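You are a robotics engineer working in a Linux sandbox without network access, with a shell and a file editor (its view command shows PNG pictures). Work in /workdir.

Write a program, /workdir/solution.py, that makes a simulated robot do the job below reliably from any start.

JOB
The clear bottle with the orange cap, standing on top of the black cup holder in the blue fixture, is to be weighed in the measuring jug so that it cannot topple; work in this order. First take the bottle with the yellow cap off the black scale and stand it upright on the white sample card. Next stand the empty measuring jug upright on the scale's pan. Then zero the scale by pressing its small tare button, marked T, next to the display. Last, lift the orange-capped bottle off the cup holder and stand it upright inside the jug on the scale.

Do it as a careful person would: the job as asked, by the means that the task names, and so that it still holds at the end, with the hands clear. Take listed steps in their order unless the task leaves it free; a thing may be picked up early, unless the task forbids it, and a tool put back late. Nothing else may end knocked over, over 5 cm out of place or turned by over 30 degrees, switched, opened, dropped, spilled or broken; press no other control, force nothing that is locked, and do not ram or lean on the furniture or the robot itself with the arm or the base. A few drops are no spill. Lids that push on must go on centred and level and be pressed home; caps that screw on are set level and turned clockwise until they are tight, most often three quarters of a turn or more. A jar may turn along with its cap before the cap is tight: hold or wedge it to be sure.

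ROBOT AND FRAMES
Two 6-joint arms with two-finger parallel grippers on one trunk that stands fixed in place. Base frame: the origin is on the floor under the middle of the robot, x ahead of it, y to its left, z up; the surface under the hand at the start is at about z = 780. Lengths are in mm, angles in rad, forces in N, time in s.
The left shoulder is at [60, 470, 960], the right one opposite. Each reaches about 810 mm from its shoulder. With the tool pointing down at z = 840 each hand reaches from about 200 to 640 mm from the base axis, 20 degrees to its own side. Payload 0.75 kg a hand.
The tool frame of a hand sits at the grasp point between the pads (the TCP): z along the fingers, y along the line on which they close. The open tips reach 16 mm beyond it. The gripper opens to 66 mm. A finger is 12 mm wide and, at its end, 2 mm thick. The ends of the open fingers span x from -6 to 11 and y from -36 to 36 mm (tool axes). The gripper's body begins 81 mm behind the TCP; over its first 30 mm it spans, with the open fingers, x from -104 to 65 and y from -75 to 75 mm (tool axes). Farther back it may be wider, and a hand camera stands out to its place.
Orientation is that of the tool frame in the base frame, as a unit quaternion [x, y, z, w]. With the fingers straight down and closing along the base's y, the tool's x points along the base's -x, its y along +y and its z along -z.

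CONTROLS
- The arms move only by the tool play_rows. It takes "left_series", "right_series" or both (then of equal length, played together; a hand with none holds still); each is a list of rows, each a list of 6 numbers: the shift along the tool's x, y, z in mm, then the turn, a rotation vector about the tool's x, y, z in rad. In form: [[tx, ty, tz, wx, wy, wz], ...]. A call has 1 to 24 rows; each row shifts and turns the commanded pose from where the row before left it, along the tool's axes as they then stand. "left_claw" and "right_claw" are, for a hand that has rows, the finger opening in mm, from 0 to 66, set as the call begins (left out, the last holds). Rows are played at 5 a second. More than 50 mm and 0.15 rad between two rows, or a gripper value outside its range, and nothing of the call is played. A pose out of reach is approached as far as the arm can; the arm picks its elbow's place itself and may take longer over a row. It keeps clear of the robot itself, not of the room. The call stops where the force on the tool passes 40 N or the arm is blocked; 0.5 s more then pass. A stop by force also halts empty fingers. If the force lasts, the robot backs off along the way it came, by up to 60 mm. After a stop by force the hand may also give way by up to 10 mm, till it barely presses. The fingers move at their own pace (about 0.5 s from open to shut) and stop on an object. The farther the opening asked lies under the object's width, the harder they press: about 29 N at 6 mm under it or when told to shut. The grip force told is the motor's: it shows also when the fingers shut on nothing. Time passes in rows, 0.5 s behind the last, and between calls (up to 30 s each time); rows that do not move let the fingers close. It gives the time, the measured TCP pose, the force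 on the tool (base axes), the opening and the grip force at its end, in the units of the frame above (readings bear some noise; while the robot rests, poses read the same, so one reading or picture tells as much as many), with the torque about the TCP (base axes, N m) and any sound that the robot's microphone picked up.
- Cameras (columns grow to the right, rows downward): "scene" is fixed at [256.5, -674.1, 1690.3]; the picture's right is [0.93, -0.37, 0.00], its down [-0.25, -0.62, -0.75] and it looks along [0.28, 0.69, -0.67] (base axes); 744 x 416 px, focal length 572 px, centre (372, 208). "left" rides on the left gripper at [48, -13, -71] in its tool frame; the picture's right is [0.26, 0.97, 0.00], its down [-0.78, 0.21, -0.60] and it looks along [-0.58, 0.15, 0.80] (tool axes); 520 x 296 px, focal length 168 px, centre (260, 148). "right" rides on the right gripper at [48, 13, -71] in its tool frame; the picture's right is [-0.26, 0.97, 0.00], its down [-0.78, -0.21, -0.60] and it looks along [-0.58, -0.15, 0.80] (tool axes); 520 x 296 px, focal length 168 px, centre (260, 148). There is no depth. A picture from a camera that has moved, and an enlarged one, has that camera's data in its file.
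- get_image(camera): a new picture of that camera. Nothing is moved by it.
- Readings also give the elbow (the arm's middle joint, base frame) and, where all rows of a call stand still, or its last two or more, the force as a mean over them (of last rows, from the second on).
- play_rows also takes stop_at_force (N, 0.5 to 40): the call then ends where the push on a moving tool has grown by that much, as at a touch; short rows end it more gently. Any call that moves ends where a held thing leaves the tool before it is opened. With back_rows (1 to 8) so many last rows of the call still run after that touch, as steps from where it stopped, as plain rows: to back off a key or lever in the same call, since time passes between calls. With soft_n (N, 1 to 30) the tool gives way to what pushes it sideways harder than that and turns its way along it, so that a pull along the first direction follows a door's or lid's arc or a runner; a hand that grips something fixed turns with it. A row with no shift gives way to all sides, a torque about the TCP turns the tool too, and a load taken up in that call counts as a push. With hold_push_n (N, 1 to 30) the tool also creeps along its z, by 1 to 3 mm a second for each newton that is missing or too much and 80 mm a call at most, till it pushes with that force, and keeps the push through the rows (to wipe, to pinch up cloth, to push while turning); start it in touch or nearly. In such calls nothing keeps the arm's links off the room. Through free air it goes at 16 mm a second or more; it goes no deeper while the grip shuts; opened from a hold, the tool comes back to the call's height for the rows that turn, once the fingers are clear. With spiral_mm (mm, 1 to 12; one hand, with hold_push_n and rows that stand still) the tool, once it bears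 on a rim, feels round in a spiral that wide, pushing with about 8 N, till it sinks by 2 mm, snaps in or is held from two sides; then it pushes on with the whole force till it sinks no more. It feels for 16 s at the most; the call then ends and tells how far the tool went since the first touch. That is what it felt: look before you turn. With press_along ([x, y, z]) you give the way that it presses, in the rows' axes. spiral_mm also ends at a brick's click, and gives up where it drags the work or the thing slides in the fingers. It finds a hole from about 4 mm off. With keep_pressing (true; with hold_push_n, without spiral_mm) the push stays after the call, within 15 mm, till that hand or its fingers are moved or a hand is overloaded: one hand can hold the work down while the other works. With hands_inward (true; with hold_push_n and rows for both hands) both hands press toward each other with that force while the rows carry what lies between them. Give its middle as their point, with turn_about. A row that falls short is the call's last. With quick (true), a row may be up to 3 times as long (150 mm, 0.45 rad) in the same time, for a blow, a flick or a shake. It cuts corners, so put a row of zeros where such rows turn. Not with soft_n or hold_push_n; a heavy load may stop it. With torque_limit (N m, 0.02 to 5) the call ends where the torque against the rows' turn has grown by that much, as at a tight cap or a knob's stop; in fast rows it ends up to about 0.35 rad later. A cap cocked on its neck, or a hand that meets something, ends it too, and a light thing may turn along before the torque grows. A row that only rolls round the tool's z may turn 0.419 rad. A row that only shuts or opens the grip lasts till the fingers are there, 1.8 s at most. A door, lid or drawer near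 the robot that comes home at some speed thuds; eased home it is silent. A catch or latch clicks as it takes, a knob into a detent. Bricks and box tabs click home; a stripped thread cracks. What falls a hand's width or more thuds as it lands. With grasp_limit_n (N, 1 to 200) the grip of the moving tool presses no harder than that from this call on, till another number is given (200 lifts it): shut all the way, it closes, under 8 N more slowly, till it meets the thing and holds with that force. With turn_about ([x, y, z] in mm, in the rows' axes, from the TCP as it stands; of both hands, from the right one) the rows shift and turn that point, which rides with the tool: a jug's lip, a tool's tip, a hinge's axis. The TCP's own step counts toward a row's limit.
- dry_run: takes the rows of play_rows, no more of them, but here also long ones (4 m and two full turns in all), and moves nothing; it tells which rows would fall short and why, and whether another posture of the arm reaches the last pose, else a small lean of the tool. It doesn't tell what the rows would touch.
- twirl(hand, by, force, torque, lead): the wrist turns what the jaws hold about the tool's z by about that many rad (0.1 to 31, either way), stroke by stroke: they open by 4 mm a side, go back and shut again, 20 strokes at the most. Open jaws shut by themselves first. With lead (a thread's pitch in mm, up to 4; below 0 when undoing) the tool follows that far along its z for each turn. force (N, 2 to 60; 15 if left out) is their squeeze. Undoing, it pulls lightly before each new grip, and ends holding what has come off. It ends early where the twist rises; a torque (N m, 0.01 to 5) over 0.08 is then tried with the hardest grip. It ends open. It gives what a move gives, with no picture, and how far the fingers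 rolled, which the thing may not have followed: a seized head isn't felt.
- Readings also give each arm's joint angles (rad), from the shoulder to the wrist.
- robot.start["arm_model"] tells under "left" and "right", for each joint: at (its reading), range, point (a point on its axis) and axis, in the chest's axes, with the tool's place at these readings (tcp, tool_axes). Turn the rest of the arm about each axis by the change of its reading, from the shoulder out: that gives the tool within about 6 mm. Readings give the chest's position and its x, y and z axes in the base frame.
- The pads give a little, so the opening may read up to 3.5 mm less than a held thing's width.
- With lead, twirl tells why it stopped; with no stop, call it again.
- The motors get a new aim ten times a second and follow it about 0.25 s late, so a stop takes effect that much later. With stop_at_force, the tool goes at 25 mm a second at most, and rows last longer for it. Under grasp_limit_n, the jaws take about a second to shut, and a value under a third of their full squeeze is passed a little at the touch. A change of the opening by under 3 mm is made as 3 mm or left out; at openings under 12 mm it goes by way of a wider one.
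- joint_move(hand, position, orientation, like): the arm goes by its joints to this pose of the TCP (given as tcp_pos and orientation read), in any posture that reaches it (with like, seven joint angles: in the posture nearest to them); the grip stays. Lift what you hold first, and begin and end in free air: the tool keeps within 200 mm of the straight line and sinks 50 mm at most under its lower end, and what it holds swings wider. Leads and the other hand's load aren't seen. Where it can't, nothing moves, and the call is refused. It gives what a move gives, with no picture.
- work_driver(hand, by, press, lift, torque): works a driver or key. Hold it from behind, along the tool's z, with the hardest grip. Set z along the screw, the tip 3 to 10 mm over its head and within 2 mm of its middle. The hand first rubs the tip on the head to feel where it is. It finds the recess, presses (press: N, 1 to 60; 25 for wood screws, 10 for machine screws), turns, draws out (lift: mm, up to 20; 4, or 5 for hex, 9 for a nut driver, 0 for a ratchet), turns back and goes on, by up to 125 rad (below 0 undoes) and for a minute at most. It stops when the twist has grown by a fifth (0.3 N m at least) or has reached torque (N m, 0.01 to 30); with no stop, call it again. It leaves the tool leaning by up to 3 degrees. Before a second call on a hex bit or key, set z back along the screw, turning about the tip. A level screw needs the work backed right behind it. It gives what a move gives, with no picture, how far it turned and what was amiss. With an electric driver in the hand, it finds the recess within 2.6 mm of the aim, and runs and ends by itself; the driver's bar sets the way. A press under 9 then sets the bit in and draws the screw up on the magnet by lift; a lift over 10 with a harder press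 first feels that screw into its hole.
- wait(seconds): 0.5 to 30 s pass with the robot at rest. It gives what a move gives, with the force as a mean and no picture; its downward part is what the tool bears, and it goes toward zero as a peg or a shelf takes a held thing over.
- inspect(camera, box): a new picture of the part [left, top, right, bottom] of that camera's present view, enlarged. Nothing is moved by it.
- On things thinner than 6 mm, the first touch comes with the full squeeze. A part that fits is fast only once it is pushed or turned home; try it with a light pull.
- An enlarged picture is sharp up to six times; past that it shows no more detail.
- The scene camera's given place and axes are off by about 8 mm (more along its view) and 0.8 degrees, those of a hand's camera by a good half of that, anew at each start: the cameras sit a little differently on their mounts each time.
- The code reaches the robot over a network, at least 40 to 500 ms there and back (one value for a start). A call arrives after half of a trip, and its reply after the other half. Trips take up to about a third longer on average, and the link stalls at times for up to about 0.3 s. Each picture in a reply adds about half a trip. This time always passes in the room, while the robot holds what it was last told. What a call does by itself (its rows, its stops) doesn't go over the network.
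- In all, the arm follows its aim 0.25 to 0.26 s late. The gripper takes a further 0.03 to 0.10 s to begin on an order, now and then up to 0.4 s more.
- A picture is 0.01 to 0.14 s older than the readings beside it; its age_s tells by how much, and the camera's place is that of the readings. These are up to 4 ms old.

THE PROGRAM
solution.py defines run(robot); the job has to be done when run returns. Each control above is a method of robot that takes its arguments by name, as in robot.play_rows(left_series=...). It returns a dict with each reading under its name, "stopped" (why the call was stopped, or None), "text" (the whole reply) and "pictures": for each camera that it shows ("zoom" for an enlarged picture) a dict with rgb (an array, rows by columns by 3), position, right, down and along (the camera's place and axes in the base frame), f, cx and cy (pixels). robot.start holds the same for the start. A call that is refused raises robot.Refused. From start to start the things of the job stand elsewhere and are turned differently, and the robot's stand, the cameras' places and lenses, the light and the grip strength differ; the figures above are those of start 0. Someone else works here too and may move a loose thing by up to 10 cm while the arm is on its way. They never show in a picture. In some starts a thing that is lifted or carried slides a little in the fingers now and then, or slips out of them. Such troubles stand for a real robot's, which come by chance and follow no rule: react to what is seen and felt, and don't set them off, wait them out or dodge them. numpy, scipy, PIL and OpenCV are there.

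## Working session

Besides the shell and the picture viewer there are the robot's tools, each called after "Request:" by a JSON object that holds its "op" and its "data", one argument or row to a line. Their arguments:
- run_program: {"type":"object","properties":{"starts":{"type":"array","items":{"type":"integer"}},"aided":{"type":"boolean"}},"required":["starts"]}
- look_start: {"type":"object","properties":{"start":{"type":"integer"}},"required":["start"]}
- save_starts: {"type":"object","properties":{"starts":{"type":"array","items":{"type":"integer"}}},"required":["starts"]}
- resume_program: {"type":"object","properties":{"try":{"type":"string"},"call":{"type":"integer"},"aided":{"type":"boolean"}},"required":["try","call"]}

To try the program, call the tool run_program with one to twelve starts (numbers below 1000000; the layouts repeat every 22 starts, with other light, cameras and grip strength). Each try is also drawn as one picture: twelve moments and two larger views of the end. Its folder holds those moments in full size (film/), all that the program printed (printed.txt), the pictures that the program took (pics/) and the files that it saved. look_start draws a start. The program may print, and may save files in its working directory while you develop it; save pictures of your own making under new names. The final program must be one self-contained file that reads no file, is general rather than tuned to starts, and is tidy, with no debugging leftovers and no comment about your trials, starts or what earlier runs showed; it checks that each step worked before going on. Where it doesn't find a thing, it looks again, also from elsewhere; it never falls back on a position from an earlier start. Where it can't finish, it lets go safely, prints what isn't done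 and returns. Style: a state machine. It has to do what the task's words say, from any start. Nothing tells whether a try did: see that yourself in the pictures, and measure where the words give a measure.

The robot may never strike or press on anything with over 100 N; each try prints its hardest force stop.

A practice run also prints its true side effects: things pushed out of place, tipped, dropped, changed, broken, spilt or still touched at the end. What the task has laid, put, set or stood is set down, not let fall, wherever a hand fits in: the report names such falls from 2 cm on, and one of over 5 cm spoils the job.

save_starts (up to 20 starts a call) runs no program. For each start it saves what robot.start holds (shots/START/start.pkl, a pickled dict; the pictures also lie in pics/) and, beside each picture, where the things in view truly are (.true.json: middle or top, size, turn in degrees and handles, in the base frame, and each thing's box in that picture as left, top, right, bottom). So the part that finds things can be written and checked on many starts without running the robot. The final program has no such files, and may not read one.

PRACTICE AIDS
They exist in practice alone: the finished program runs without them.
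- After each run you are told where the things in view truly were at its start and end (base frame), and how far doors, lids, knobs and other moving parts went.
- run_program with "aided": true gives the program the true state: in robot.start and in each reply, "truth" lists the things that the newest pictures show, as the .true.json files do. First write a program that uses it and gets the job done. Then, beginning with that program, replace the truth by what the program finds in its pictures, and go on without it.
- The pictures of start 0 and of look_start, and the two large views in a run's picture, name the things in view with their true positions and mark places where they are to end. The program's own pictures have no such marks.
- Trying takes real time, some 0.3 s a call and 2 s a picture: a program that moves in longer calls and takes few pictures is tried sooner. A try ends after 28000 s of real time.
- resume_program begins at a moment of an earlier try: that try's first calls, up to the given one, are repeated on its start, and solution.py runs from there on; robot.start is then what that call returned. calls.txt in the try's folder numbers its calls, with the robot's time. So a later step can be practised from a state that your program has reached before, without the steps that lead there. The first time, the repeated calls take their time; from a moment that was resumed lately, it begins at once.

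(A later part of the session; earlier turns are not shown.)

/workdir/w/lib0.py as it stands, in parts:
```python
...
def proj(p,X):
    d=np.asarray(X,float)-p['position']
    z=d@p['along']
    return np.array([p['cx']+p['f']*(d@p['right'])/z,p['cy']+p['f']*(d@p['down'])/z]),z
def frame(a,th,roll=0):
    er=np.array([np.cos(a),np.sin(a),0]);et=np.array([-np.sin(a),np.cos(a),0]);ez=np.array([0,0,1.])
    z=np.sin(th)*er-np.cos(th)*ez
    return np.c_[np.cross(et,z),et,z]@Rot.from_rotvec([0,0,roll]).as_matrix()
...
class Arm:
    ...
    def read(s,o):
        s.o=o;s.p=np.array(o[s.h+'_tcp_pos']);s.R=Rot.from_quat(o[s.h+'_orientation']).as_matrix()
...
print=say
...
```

```bash
cd /workdir
python3 - <<'E'
import pickle,numpy as np
from PIL import Image
M=Image.new('RGB',(520*3,296*4))
for j,s in enumerate((0,13)):
    H=pickle.load(open(f'runs/007_start{s}/hand.pkl','rb'))
    for k,x in enumerate(H):
        M.paste(Image.fromarray(x[2]['rgb'] if k<5 else x[3]['rgb']),((k%3)*520,(j*2+k//3)*296))
M.save('w/a.png')
E
```

```text
(no output)
```

View /workdir/w/a.png

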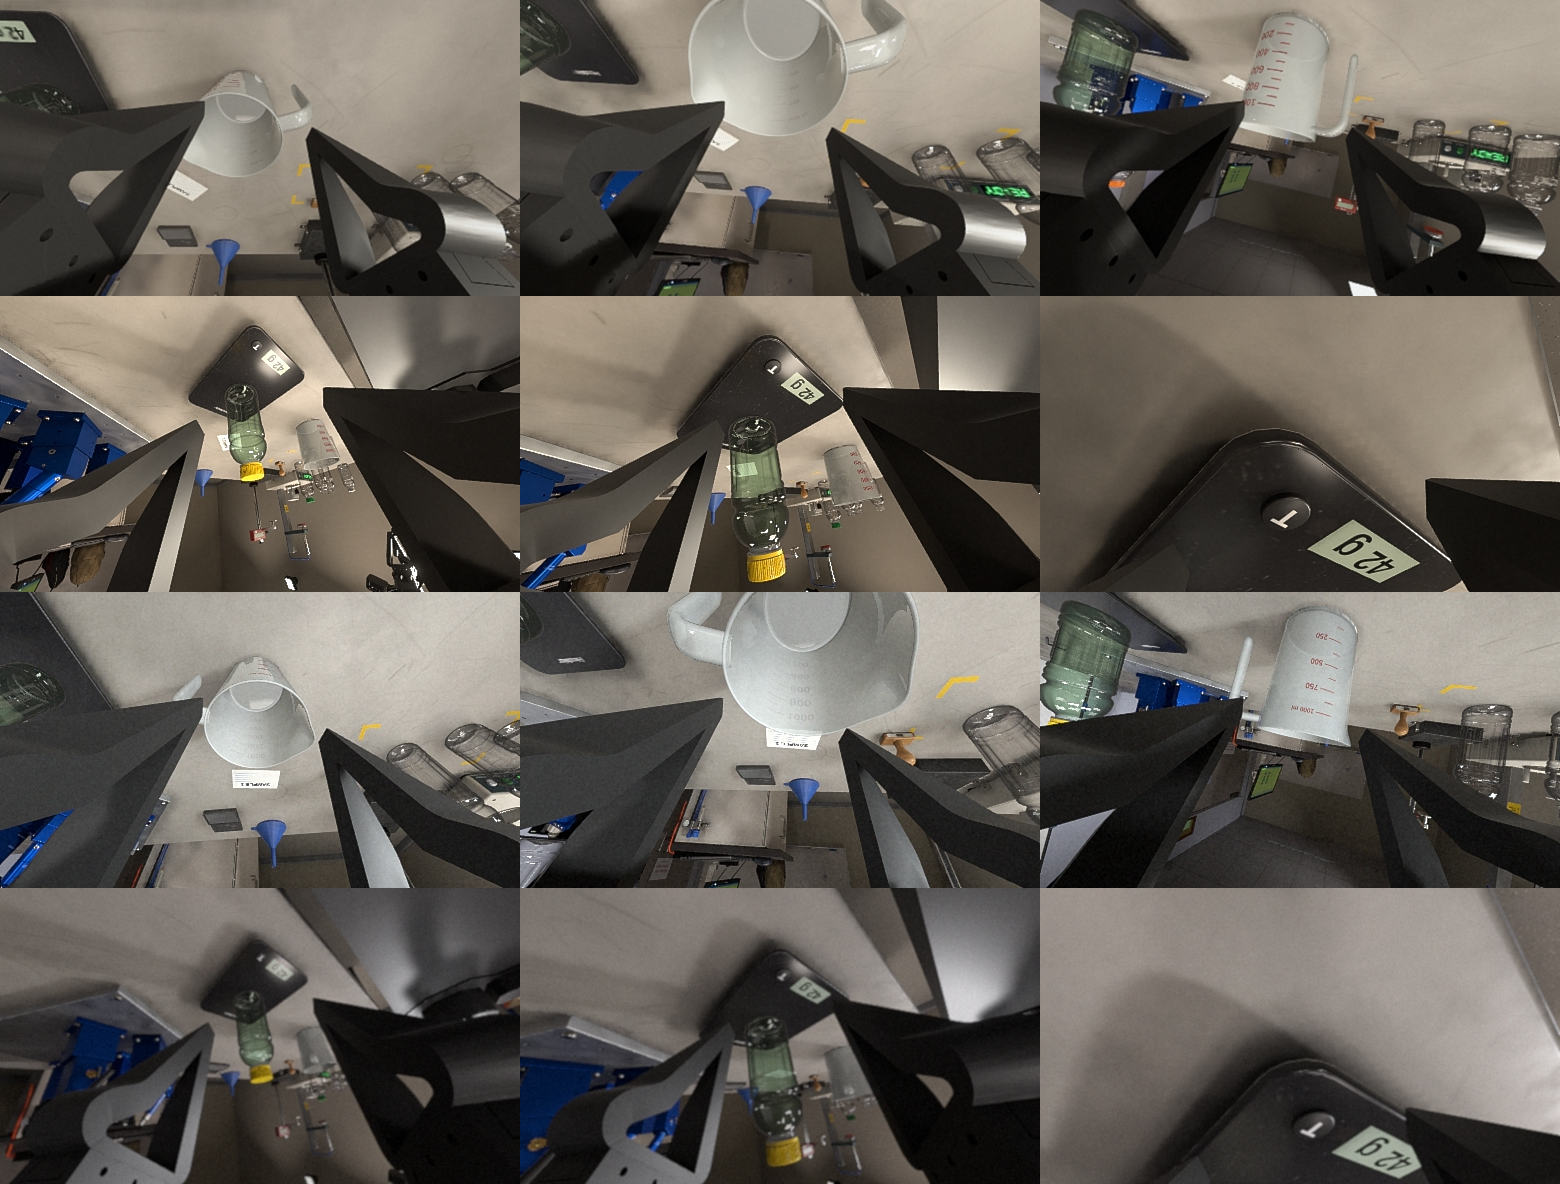

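```bash
cd /workdir; cat > w/col.py <<'E'
import sys;sys.path.insert(0,'w')
import pickle,json,numpy as np,cv2
from PIL import Image
from lib0 import proj
rows=[[],[],[],[]]
for i in range(0,80,2):
    s=pickle.load(open(f'shots/{i}/start.pkl','rb'));p=s['pictures']['scene']
    T={t['name']:t for t in json.load(open(f'shots/{i}/pics/000_scene.true.json'))['things']}
    X=[np.array(T['bench scale pan']['top'])+[-50,0,30],np.array(T['measuring jug']['centre'])]
    for k,x in enumerate(X):
        u,z=proj(p,x);h=130*p['f']/z
        A=np.array([[2*h/150,0,u[0]-h],[0,2*h/150,u[1]-h]])
        rows[k].append(cv2.warpAffine(p['rgb'],A,(150,150),flags=cv2.INTER_LINEAR|cv2.WARP_INVERSE_MAP))
im=np.vstack([np.hstack(rows[k][j*10:j*10+10]) for k in range(2) for j in range(4)])
Image.fromarray(im).save('w/a.png')
E
python3 w/col.py
```

```text
(no output)
```

View /workdir/w/a.png

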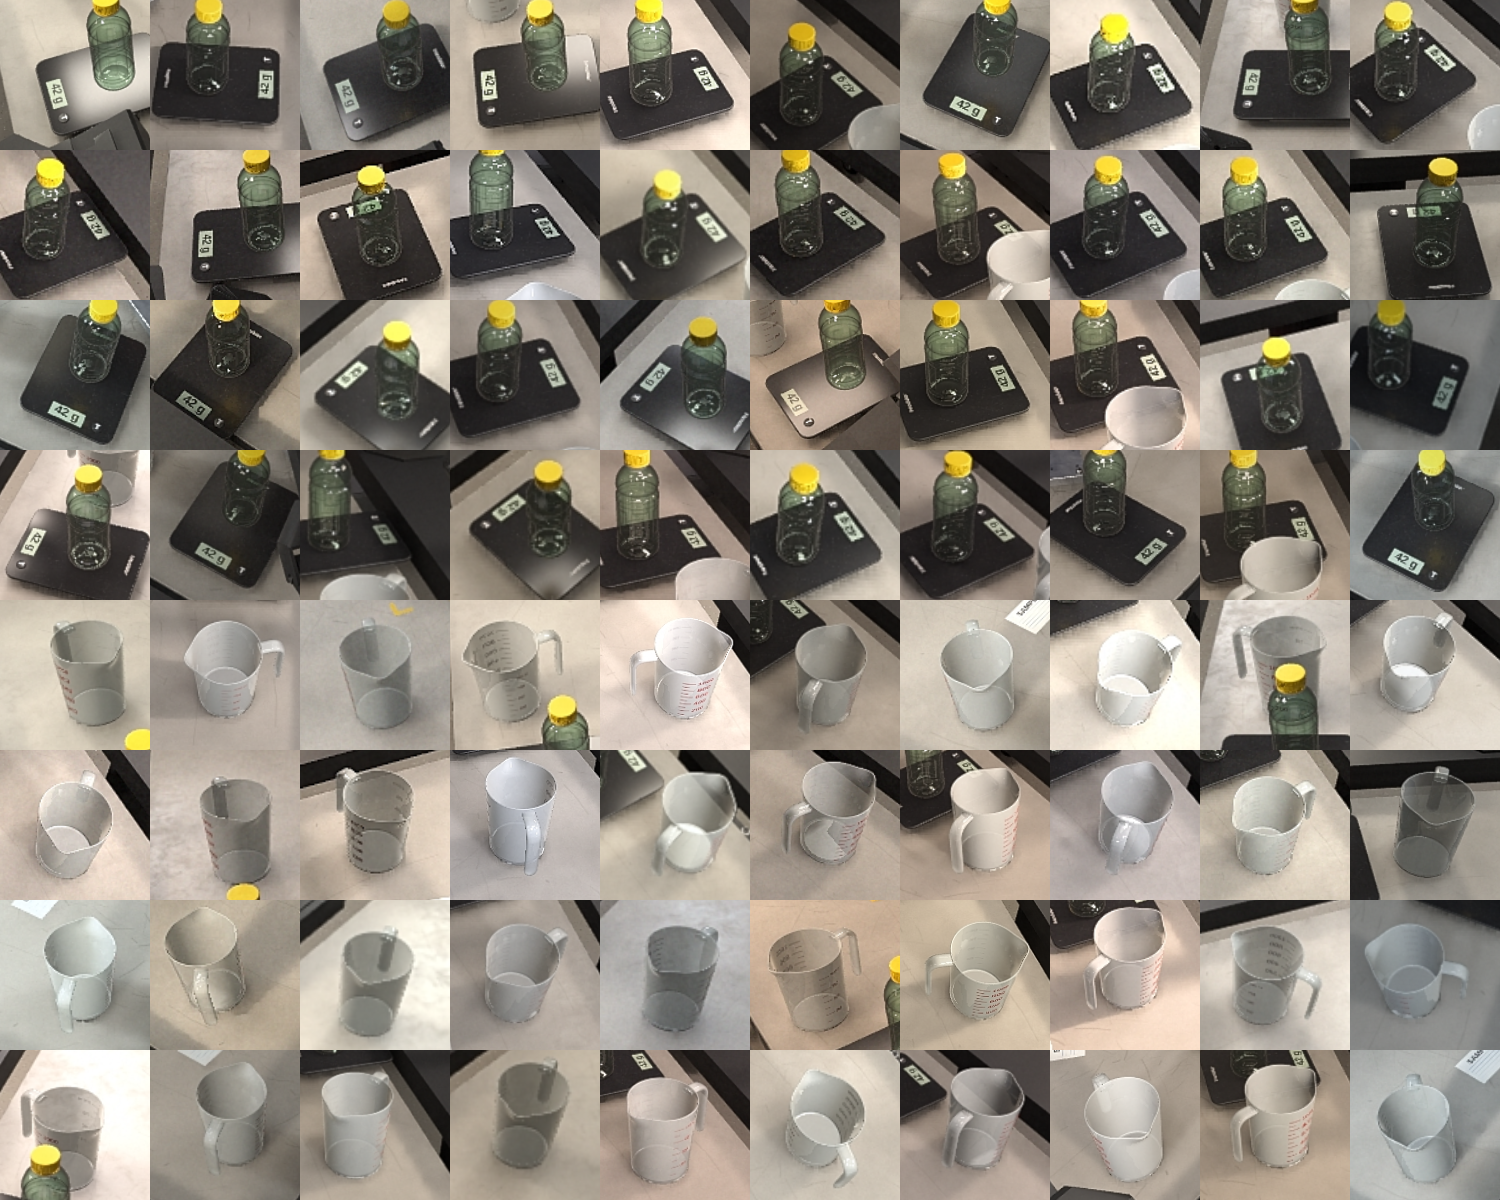

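```bash
cd /workdir; cat > w/rect.py <<'E'
import sys;sys.path.insert(0,'w')
import pickle,json,numpy as np,cv2
from PIL import Image
def P(p,X):
    d=X-p['position'];z=d@p['along']
    return (p['cx']+p['f']*(d@p['right'])/z-.5).astype('f4'),(p['cy']+p['f']*(d@p['down'])/z-.5).astype('f4')
def rect(p,o,ex,ey,h=125,k=2):
    g=np.arange(-h*k,h*k)/k
    X=np.array(o)+g[None,:,None]*np.array(ex)-g[:,None,None]*np.array(ey)
    im=cv2.remap(p['rgb'],*P(p,X),cv2.INTER_LINEAR)
    for t in range(-120,121,20):
        for s in range(-120,121,20):
            cv2.circle(im,((h+t)*k,(h+s)*k),2 if (t==0 and s==0) else 1,(255,0,0) if t==0 or s==0 else (0,0,255),-1)
    return im
if __name__=='__main__':
    ims=[]
    for s in (0,8,13):
        st=pickle.load(open(f'runs/007_start{s}/start.pkl','rb'));Z=pickle.load(open(f'runs/007_start{s}/zooms.pkl','rb'))
        T={t['name']:t for t in st['truth']}
        J=T['measuring jug'];a=np.radians(J['yaw']);e=np.array([np.cos(a),np.sin(a),0]);f=np.array([-e[1],e[0],0])
        c=np.array(J['centre'])-15*e
        ims.append(np.vstack([rect(Z[1],T['bench scale pan']['top'],[1,0,0],[0,1,0]),rect(Z[0],[*c[:2],925],e,f),rect(Z[0],[*c[:2],852],e,[0,0,1])]))
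    Image.fromarray(np.hstack(ims)).save('w/a.png')
E
python3 w/rect.py
```

```text
(no output)
```

View /workdir/w/a.png

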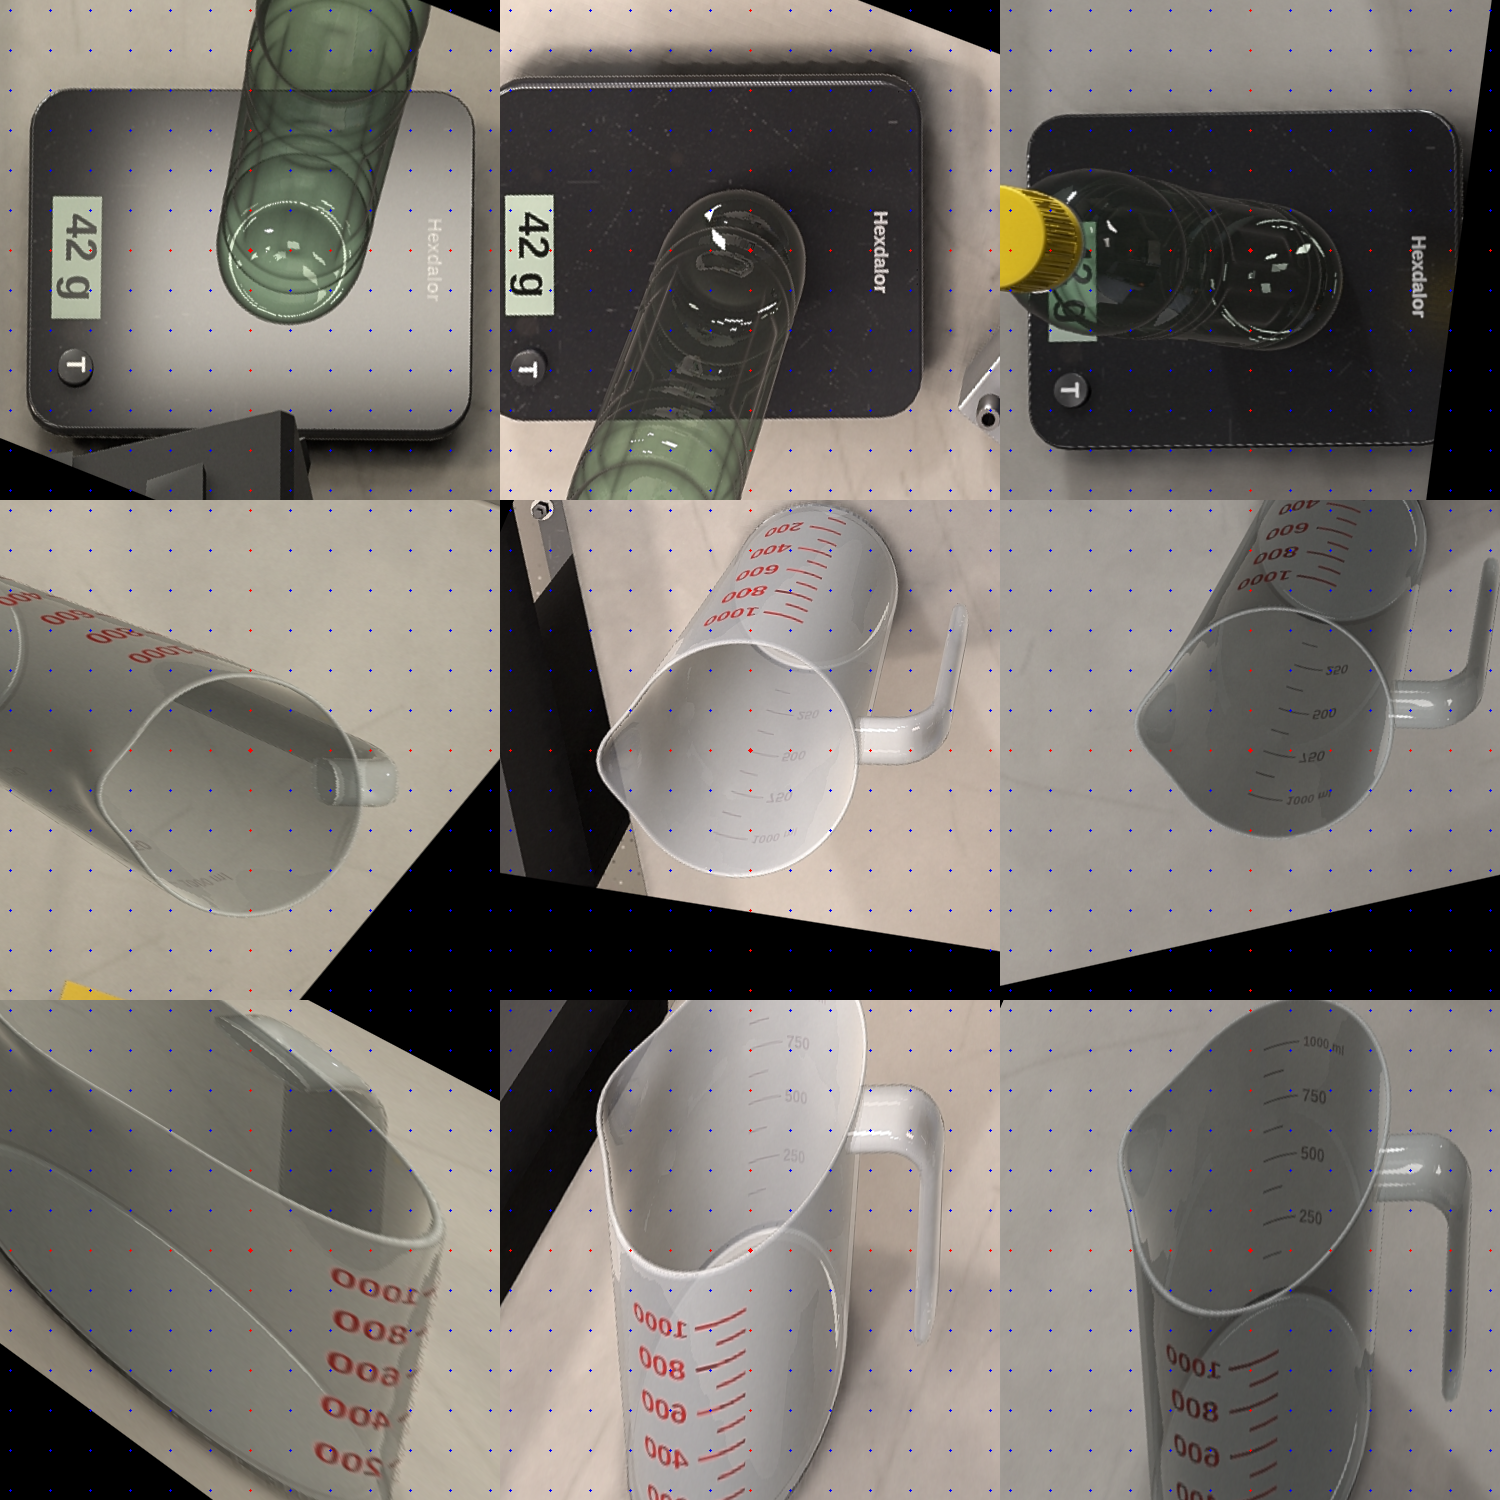

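```bash
cd /workdir
python3 - <<'E'
import pickle,numpy as np,cv2
from PIL import Image
rows=[]
for c in ('left','right'):
    row=[]
    for i in (2,8,11):
        im=pickle.load(open(f'shots/{i}/start.pkl','rb'))['pictures'][c]['rgb']
        im=(255*(im/255.)**.55).astype('u1')[70:230,130:390]
        im=cv2.resize(im,None,fx=3,fy=3,interpolation=cv2.INTER_CUBIC)
        for x in range(140,390,20):
            for y in range(80,230,20): cv2.circle(im,((x-130)*3,(y-70)*3),1,(255,0,0),-1)
        row.append(im)
    rows.append(np.vstack(row))
Image.fromarray(np.hstack(rows)).save('w/a.png')
E
```

```text
(no output)
```

View /workdir/w/a.png

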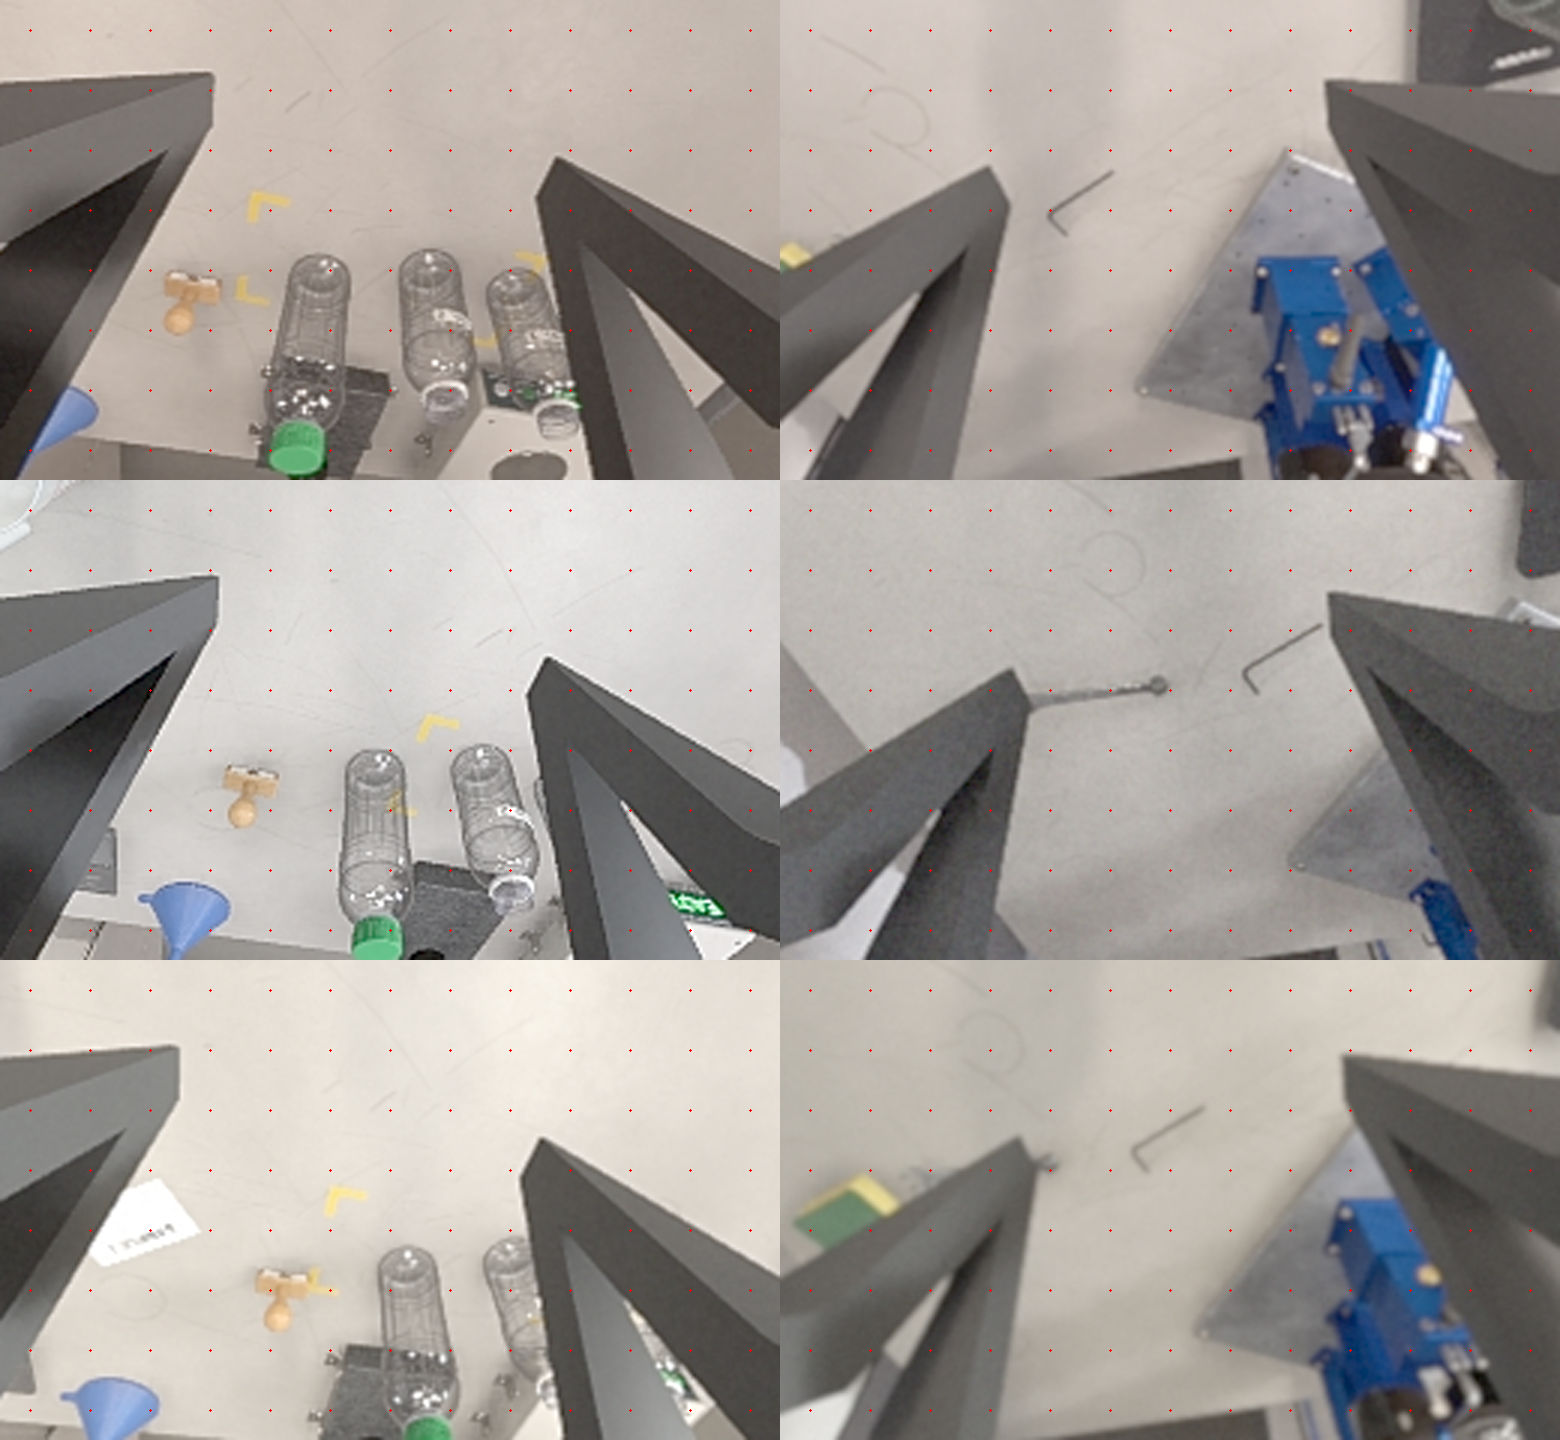

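```bash
cd /workdir; mkdir -p src; cat > src/00_head.py <<'E'
"""Weigh the orange-capped bottle in the measuring jug.

A state machine clears the scale, stands the jug on it, tares it and stands the bottle in the jug.
Things are found by fitting their outlines to pictures. Every sighting also feeds a Kalman filter
that works out how far the cameras and the arms truly lie from their readings.
Lengths are in mm and angles in rad, in the base frame unless said otherwise.
"""
import itertools
from collections import Counter, namedtuple
from enum import Enum, auto

import cv2
import numpy as np
from scipy.ndimage import maximum_filter
from scipy.optimize import least_squares
from scipy.spatial.transform import Rotation

# The things. A bottle is placed by the middle of its cap, the jug by the middle of its rim
# (its yaw points to the handle), the scale by its display (its yaw points to the pan).
TABLE_Z = 780.0
CARD_Z = TABLE_Z + 2.0
PAN_Z = TABLE_Z + 18.0
HOLDER_Z = TABLE_Z + 236.0
BOTTLE_RADIUS = 36.5
CAP_RADIUS, CAP_HEIGHT, CAP_ABOVE_FOOT = 20.8, 21.0, 183.5
JUG_HEIGHT, JUG_RIM_RADIUS, JUG_FOOT_RADIUS, JUG_FLOOR = 144.0, 58.5, 50.5, 4.0
DISPLAY_SIZE = (24.0, 60.0)
PAN_ON_SCALE = np.array([104.0, 0.0, 0.0])
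BUTTON_ON_SCALE = np.array([0.0, -55.0, 3.0])
WORK_AREA = ((170.0, 860.0), (-620.0, 620.0))

UP = np.array([0.0, 0.0, 1.0])
deg = np.radians


class Setback(Exception):
    """A step did not work; the state machine decides what to do about it."""


def turn_x(angle):
    c, s = np.cos(angle), np.sin(angle)
    return np.array([[1, 0, 0], [0, c, -s], [0, s, c]])


def turn_y(angle):
    c, s = np.cos(angle), np.sin(angle)
    return np.array([[c, 0, s], [0, 1, 0], [-s, 0, c]])


def turn_z(angle):
    c, s = np.cos(angle), np.sin(angle)
    return np.array([[c, -s, 0], [s, c, 0], [0, 0, 1]])


def turn_by(vector):
    return Rotation.from_rotvec(vector).as_matrix()


def wrap(angle):
    return (angle + np.pi) % (2 * np.pi) - np.pi


def level(angle):
    return np.array([np.cos(angle), np.sin(angle), 0.0])


def bearing(vector):
    return np.arctan2(vector[1], vector[0])


def apart(a, b):
    """The distance between two points as seen from above."""
    return float(np.hypot(a[0] - b[0], a[1] - b[1]))


def unit(vector):
    return vector / np.linalg.norm(vector)


E
cat > src/10_vision.py <<'E'
# ---------------------------------------------------------------------------------- pictures

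class View:
    """A picture together with the place and axes (right, down, along) of its camera."""

    def __init__(self, picture, place, axes):
        self.rgb = np.ascontiguousarray(picture["rgb"], np.uint8)
        self.size = np.array(self.rgb.shape[1::-1])
        self.f = picture["f"]
        self.centre = np.array([picture["cx"], picture["cy"]]) - 0.5
        self.place, self.axes = place, axes
        self.free = np.ones(self.rgb.shape[:2], np.float32)
        self._edges = {}

    def local(self, points):
        return (points - self.place) @ self.axes

    def project(self, points):
        local = self.local(points)
        return self.centre + self.f * local[..., :2] / np.maximum(local[..., 2:], 1.0)

    def ray(self, pixel):
        return unit(self.axes @ np.append((pixel - self.centre) / self.f, 1.0))

    def pixels_per_mm(self, point):
        return self.f / max(self.local(point)[2], 30.0)

    def sample(self, image, points):
        """The values of an image of this view where the points (rows, columns, 3) show."""
        pixels = np.clip(self.project(points), -10, 10000).astype(np.float32)
        return cv2.remap(image, pixels, None, cv2.INTER_LINEAR)

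    def shows(self, points):
        """The share of the points that lies in the picture and not behind the fingers."""
        return float(self.sample(self.free, np.reshape(points, (1, -1, 3))).mean())

    def edges(self, blur):
        """Edge directions as doubled-angle vectors whose length hardly depends on contrast."""
        blur = 0 if blur < 0.7 else min(round(2 * np.log2(blur)), 8) + 2
        if not self._edges:
            image = cv2.GaussianBlur(np.log(self.rgb.astype(np.float32) + 16), (0, 0), 0.8)
            gx, gy = cv2.Sobel(image, -1, 1, 0), cv2.Sobel(image, -1, 0, 1)
            power = (gx * gx + gy * gy).sum(2)
            usual = cv2.GaussianBlur(power, (0, 0), 2.0) + 3 * np.median(power) + 0.003
            field = np.dstack([(gx * gx - gy * gy).sum(2), 2 * (gx * gy).sum(2)])
            self._edges[0] = (field * (self.free / usual)[..., None]).astype(np.float32)
        if blur not in self._edges:
            self._edges[blur] = cv2.GaussianBlur(self._edges[0], (0, 0), 2 ** (blur / 2 - 1))
        return self._edges[blur]


class Outline:
    """The edges of a thing as short strokes. Strokes that face the camera turn with the view."""

    def __init__(self, strokes, facing=()):
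        self.strokes = np.concatenate([*strokes, *facing]).astype(np.float32)
        self.facing = np.arange(len(self.strokes)) >= sum(map(len, strokes))

    def placed(self, poses, eye):
        """The strokes' ends for poses (x, y, z, yaw), as (pose, stroke, end, xyz)."""
        poses = np.asarray(poses, np.float32)
        towards = np.arctan2(eye[1] - poses[:, 1], eye[0] - poses[:, 0]).astype(np.float32)
        yaw = np.where(self.facing, towards[:, None], poses[:, 3:4])[..., None]
        c, s, (x, y, z) = np.cos(yaw), np.sin(yaw), np.moveaxis(self.strokes, -1, 0)
        turned = np.stack(np.broadcast_arrays(c * x - s * y, s * x + c * y, z), -1)
        return turned + poses[:, None, None, :3]

    def match(self, view, poses, blur):
        """How well the picture's edges follow the strokes, for each pose."""
        scores = []
        for first in range(0, len(poses), 2000):
            ends = view.project(self.placed(poses[first:first + 2000], view.place))
            middle = np.clip((ends[:, :, 0] + ends[:, :, 1]) / 2, -10, 10000).astype(np.float32)
            dx, dy = np.moveaxis(ends[:, :, 1] - ends[:, :, 0], -1, 0)
            seen = cv2.remap(view.edges(blur), middle, None, cv2.INTER_LINEAR)
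            along = seen[..., 0] * (dy * dy - dx * dx) - seen[..., 1] * 2 * dx * dy
            scores.append((along / (dx * dx + dy * dy + 1e-9)).mean(1))
        return np.concatenate(scores)

    def refine(self, view, pose, step, loose=False, turning=True):
        """Climb to the best pose nearby, at its height or (loose) also at another distance."""
        pose = np.array(pose, float)
        scale = view.pixels_per_mm(pose[:3])
        size = np.linalg.norm(self.strokes[..., :2], axis=-1).mean()
        moves = np.eye(4)[:2]
        if loose:
            sight = pose[:3] - view.place
            across = unit(np.cross(sight, view.axes[:, 1]))
            moves = np.c_[[across, unit(np.cross(sight, across)), 0.7 * sight / size], np.zeros(3)]
        if turning:
            moves = np.vstack([moves, [0, 0, 0, 1.2 / size]])
        pattern = np.array(list(itertools.product((0, -1, 1), repeat=len(moves)))) @ moves
        while step * scale > 0.1:
            for _ in range(4):
                best = self.match(view, pose + step * pattern, step * scale).argmax()
                pose = pose + step * pattern[best]
                if best == 0:
                    break
            step *= 0.6
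        return pose, float(self.match(view, pose[None], 0)[0])

    def search(self, view, area, z, yaws, step, count):
        """The most promising poses on a grid over an area at height z."""
        xs, ys = (np.arange(low, high + step, step) for low, high in area)
        poses = np.stack(np.meshgrid(xs, ys, [z], yaws, indexing="ij"), -1).reshape(-1, 4)
        blur = 0.6 * step * view.pixels_per_mm(poses.mean(0)[:3])
        scores = self.match(view, poses, blur).reshape(len(xs), len(ys), -1)
        peaks = np.flatnonzero(scores == maximum_filter(scores, (5, 5, 3), mode="wrap"))
        return poses[peaks[np.argsort(-scores.ravel()[peaks])[:count]]]


def line(points, spacing):
    """Strokes along a chain of points."""
    points = np.asarray(points, float)
    run = np.r_[0, np.cumsum(np.linalg.norm(np.diff(points, axis=0), axis=1))]
    count = max(round(run[-1] / spacing), 1)
    at = (np.arange(count)[:, None] + [0.4, 0.6]) * run[-1] / count
    return np.stack([np.interp(at, run, points[:, k]) for k in range(3)], -1)


def arc(radius, z, start=0, end=360, centre=(0, 0)):
    angles = deg(np.linspace(start, end, 73))
    return np.c_[centre[0] + radius * np.cos(angles), centre[1] + radius * np.sin(angles),
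                 np.full(len(angles), float(z))]


def rectangle(length, width, x=0.0, corner=0.0):
    signs = ((1, 1), (-1, 1), (-1, -1), (1, -1))
    points = np.vstack([arc(corner, 0, 90 * k, 90 * k + 90,
                            (x + sx * (length / 2 - corner), sy * (width / 2 - corner)))
                        for k, (sx, sy) in enumerate(signs)])
    return np.vstack([points, points[:1]])


def jug_rim():
    from_spout = np.abs(np.linspace(-180, 180, 73))
    return arc(JUG_RIM_RADIUS + 12.5 * np.exp(-(from_spout / 22) ** 2), 0)


def jug_handle(spacing):
    flat = [[(60, y, -13), (84, y, -13), (94, y, -18), (98, y, -30), (94, y, -108)]
            for y in (-8.5, 8.5)]
    slim = [[(98 + x, 0, -30), (94 + x, 0, -108)] for x in (-3.5, 3.5)]
    return [line(edge, spacing) for edge in flat + slim]


def jug_flanks(spacing):
    sides = [[(-4, s * (JUG_RIM_RADIUS - 0.5), -6), (-4, s * JUG_FOOT_RADIUS, -JUG_HEIGHT)]
             for s in (-1, 1)]
    foot = arc(JUG_FOOT_RADIUS, -JUG_HEIGHT, -90, 90)
    return [line(edge, spacing) for edge in sides + [foot]]


def finger_edges():
    """The silhouettes of the open fingers, in the tool frame."""
    return [line([(x, s * y, z) for x, y, z in edge], 1.5)
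            for s in (-1, 1) for edge in FINGER_EDGES]


FINGER_EDGES = ([(11, 52, -10), (6, 35, 16)], [(6, 33, 16), (-6, 33, 16)], [(-6, 33, 16), (-12, 33, -16)])
JUG_ROUGH = Outline([], [line(arc(JUG_RIM_RADIUS, 0), 12)] + jug_flanks(14))
JUG = Outline([line(jug_rim(), 4)] + jug_handle(9), jug_flanks(8))
JUG_RIM = Outline([line(jug_rim(), 3)])
CARD_ROUGH = Outline([line(rectangle(120, 70), 16)])
CARD = Outline([line(rectangle(120, 70), 4)])
SCALE_ROUGH = Outline([line(rectangle(220, 170, 86, 20), 28), line(rectangle(*DISPLAY_SIZE), 12)])
SCALE = Outline([line(rectangle(220, 170, 86, 20), 10), line(rectangle(*DISPLAY_SIZE), 2.5),
                 line(arc(9, 3, centre=BUTTON_ON_SCALE[:2]), 5)])


E
cat > w/dev.py <<'E'
import glob,pickle,json,sys,time
for f in sorted(glob.glob('/workdir/src/*.py')): exec(compile(open(f).read(),f,'exec'))
from PIL import Image
np.set_printoptions(precision=1,suppress=True,linewidth=200)
def raw(p): return View(p,np.array(p['position']),np.c_[p['right'],p['down'],p['along']])
def shot(i):
    s=pickle.load(open(f'/workdir/shots/{i}/start.pkl','rb'))
    T={}
    for c in ('left','right','scene'):
        for t in json.load(open(f'/workdir/shots/{i}/pics/000_{c}.true.json'))['things']: T[t['name']]=t
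    return s,poses(T)
def poses(T):
    J=T['measuring jug'];a=deg(J['yaw']);P=T['bench scale pan'];b=deg(P['yaw']+90);C=T['test card']
    return dict(jug=np.r_[(np.array(J['centre'])-14.5*level(a))[:2],J['foot_top_z'][0]+JUG_HEIGHT,a],scale=np.r_[np.array(P['top'])-104*level(b),b],card=np.r_[C['top'],deg(C['yaw'])],
      yellow=np.r_[T['spare bottle with the yellow cap']['centre'][:2],T['spare bottle with the yellow cap']['foot_top_z'][0]+CAP_ABOVE_FOOT,0],orange=np.r_[T['plastic bottle']['centre'][:2],T['plastic bottle']['foot_top_z'][0]+CAP_ABOVE_FOOT,0])
def draw(v,o,pose,im=None,col=(255,0,0),k=1):
    im=cv2.resize(v.rgb,None,fx=k,fy=k,interpolation=cv2.INTER_CUBIC) if im is None else im
    for e in v.project(o.placed([pose],v.place))[0]:
        m=(e.mean(0)+.5)*k-.5
        if abs(m).max()<1e4: cv2.circle(im,tuple(int(round(x)) for x in m),0 if k==1 else 1,col,-1)
    return im
def sheet(ims,n,f='/workdir/w/a.png'):
    h=max(i.shape[0] for i in ims);w=max(i.shape[1] for i in ims)
    M=np.zeros((h*((len(ims)+n-1)//n),w*n,3),'u1')
    for k,i in enumerate(ims): M[k//n*h:k//n*h+i.shape[0],k%n*w:k%n*w+i.shape[1]]=i
    Image.fromarray(M).save(f)
E
cat > w/t1.py <<'E'
exec(open('/workdir/w/dev.py').read())
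ims=[]
for s in (0,8,13,7):
    st=pickle.load(open(f'runs/007_start{s}/start.pkl','rb'));Z=pickle.load(open(f'runs/007_start{s}/zooms.pkl','rb'))
    T=poses({t['name']:t for t in st['truth']})
    for name,R,O,z in (('jug',JUG_ROUGH,JUG,Z[0]),('scale',SCALE_ROUGH,SCALE,Z[1]),('card',CARD_ROUGH,CARD,Z[3])):
        v=raw(z);t=T[name]
        c=R.search(v,[(t[0]-40,t[0]+40),(t[1]-40,t[1]+40)],t[2],[t[3]],3,3)
        p,sc=max((O.refine(v,x,3) for x in c),key=lambda r:r[1])
        p2,sc2=O.refine(v,p,1,loose=True)
        print(s,name,(p-t)*[1,1,1,57.3],round(sc,2),round(sc2,2),round(np.linalg.norm(p2[:3]-v.place)/np.linalg.norm(p[:3]-v.place),3))
        if s in(8,13): ims.append(draw(v,O,p)[:,130:630])
sheet(ims,3)
E
python3 w/t1.py
```

```text
0 jug [22.3  3.9  0.  11.3] 1.0 1.08 0.982
0 scale [17.1 -3.7  0.  -0.4] 1.58 1.83 0.994
0 card [ 27.6 -14.5   0.    3.7] 1.25 1.27 1.042
8 jug [-6.7 -4.   0.   2.8] 1.17 1.17 1.0
8 scale [-6.4 -2.1  0.   0.9] 1.51 1.63 1.006
8 card [-5.2  9.3  0.   4.3] 1.05 1.33 1.08
13 jug [  8.  -15.7   0.   -1.3] 0.87 1.19 1.013
13 scale [ 15.  -15.4   0.    1. ] 0.86 1.16 1.019
13 card [  9.5 -15.3   0.    4.8] 1.27 2.14 0.928
7 jug [ 5.3  7.2  0.  -1.2] 1.02 1.12 0.994
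7 scale [ 8.6 12.5  0.   1.5] 1.29 1.36 1.024
7 card [7.6 7.8 0.  4. ] 1.21 2.12 0.927
```

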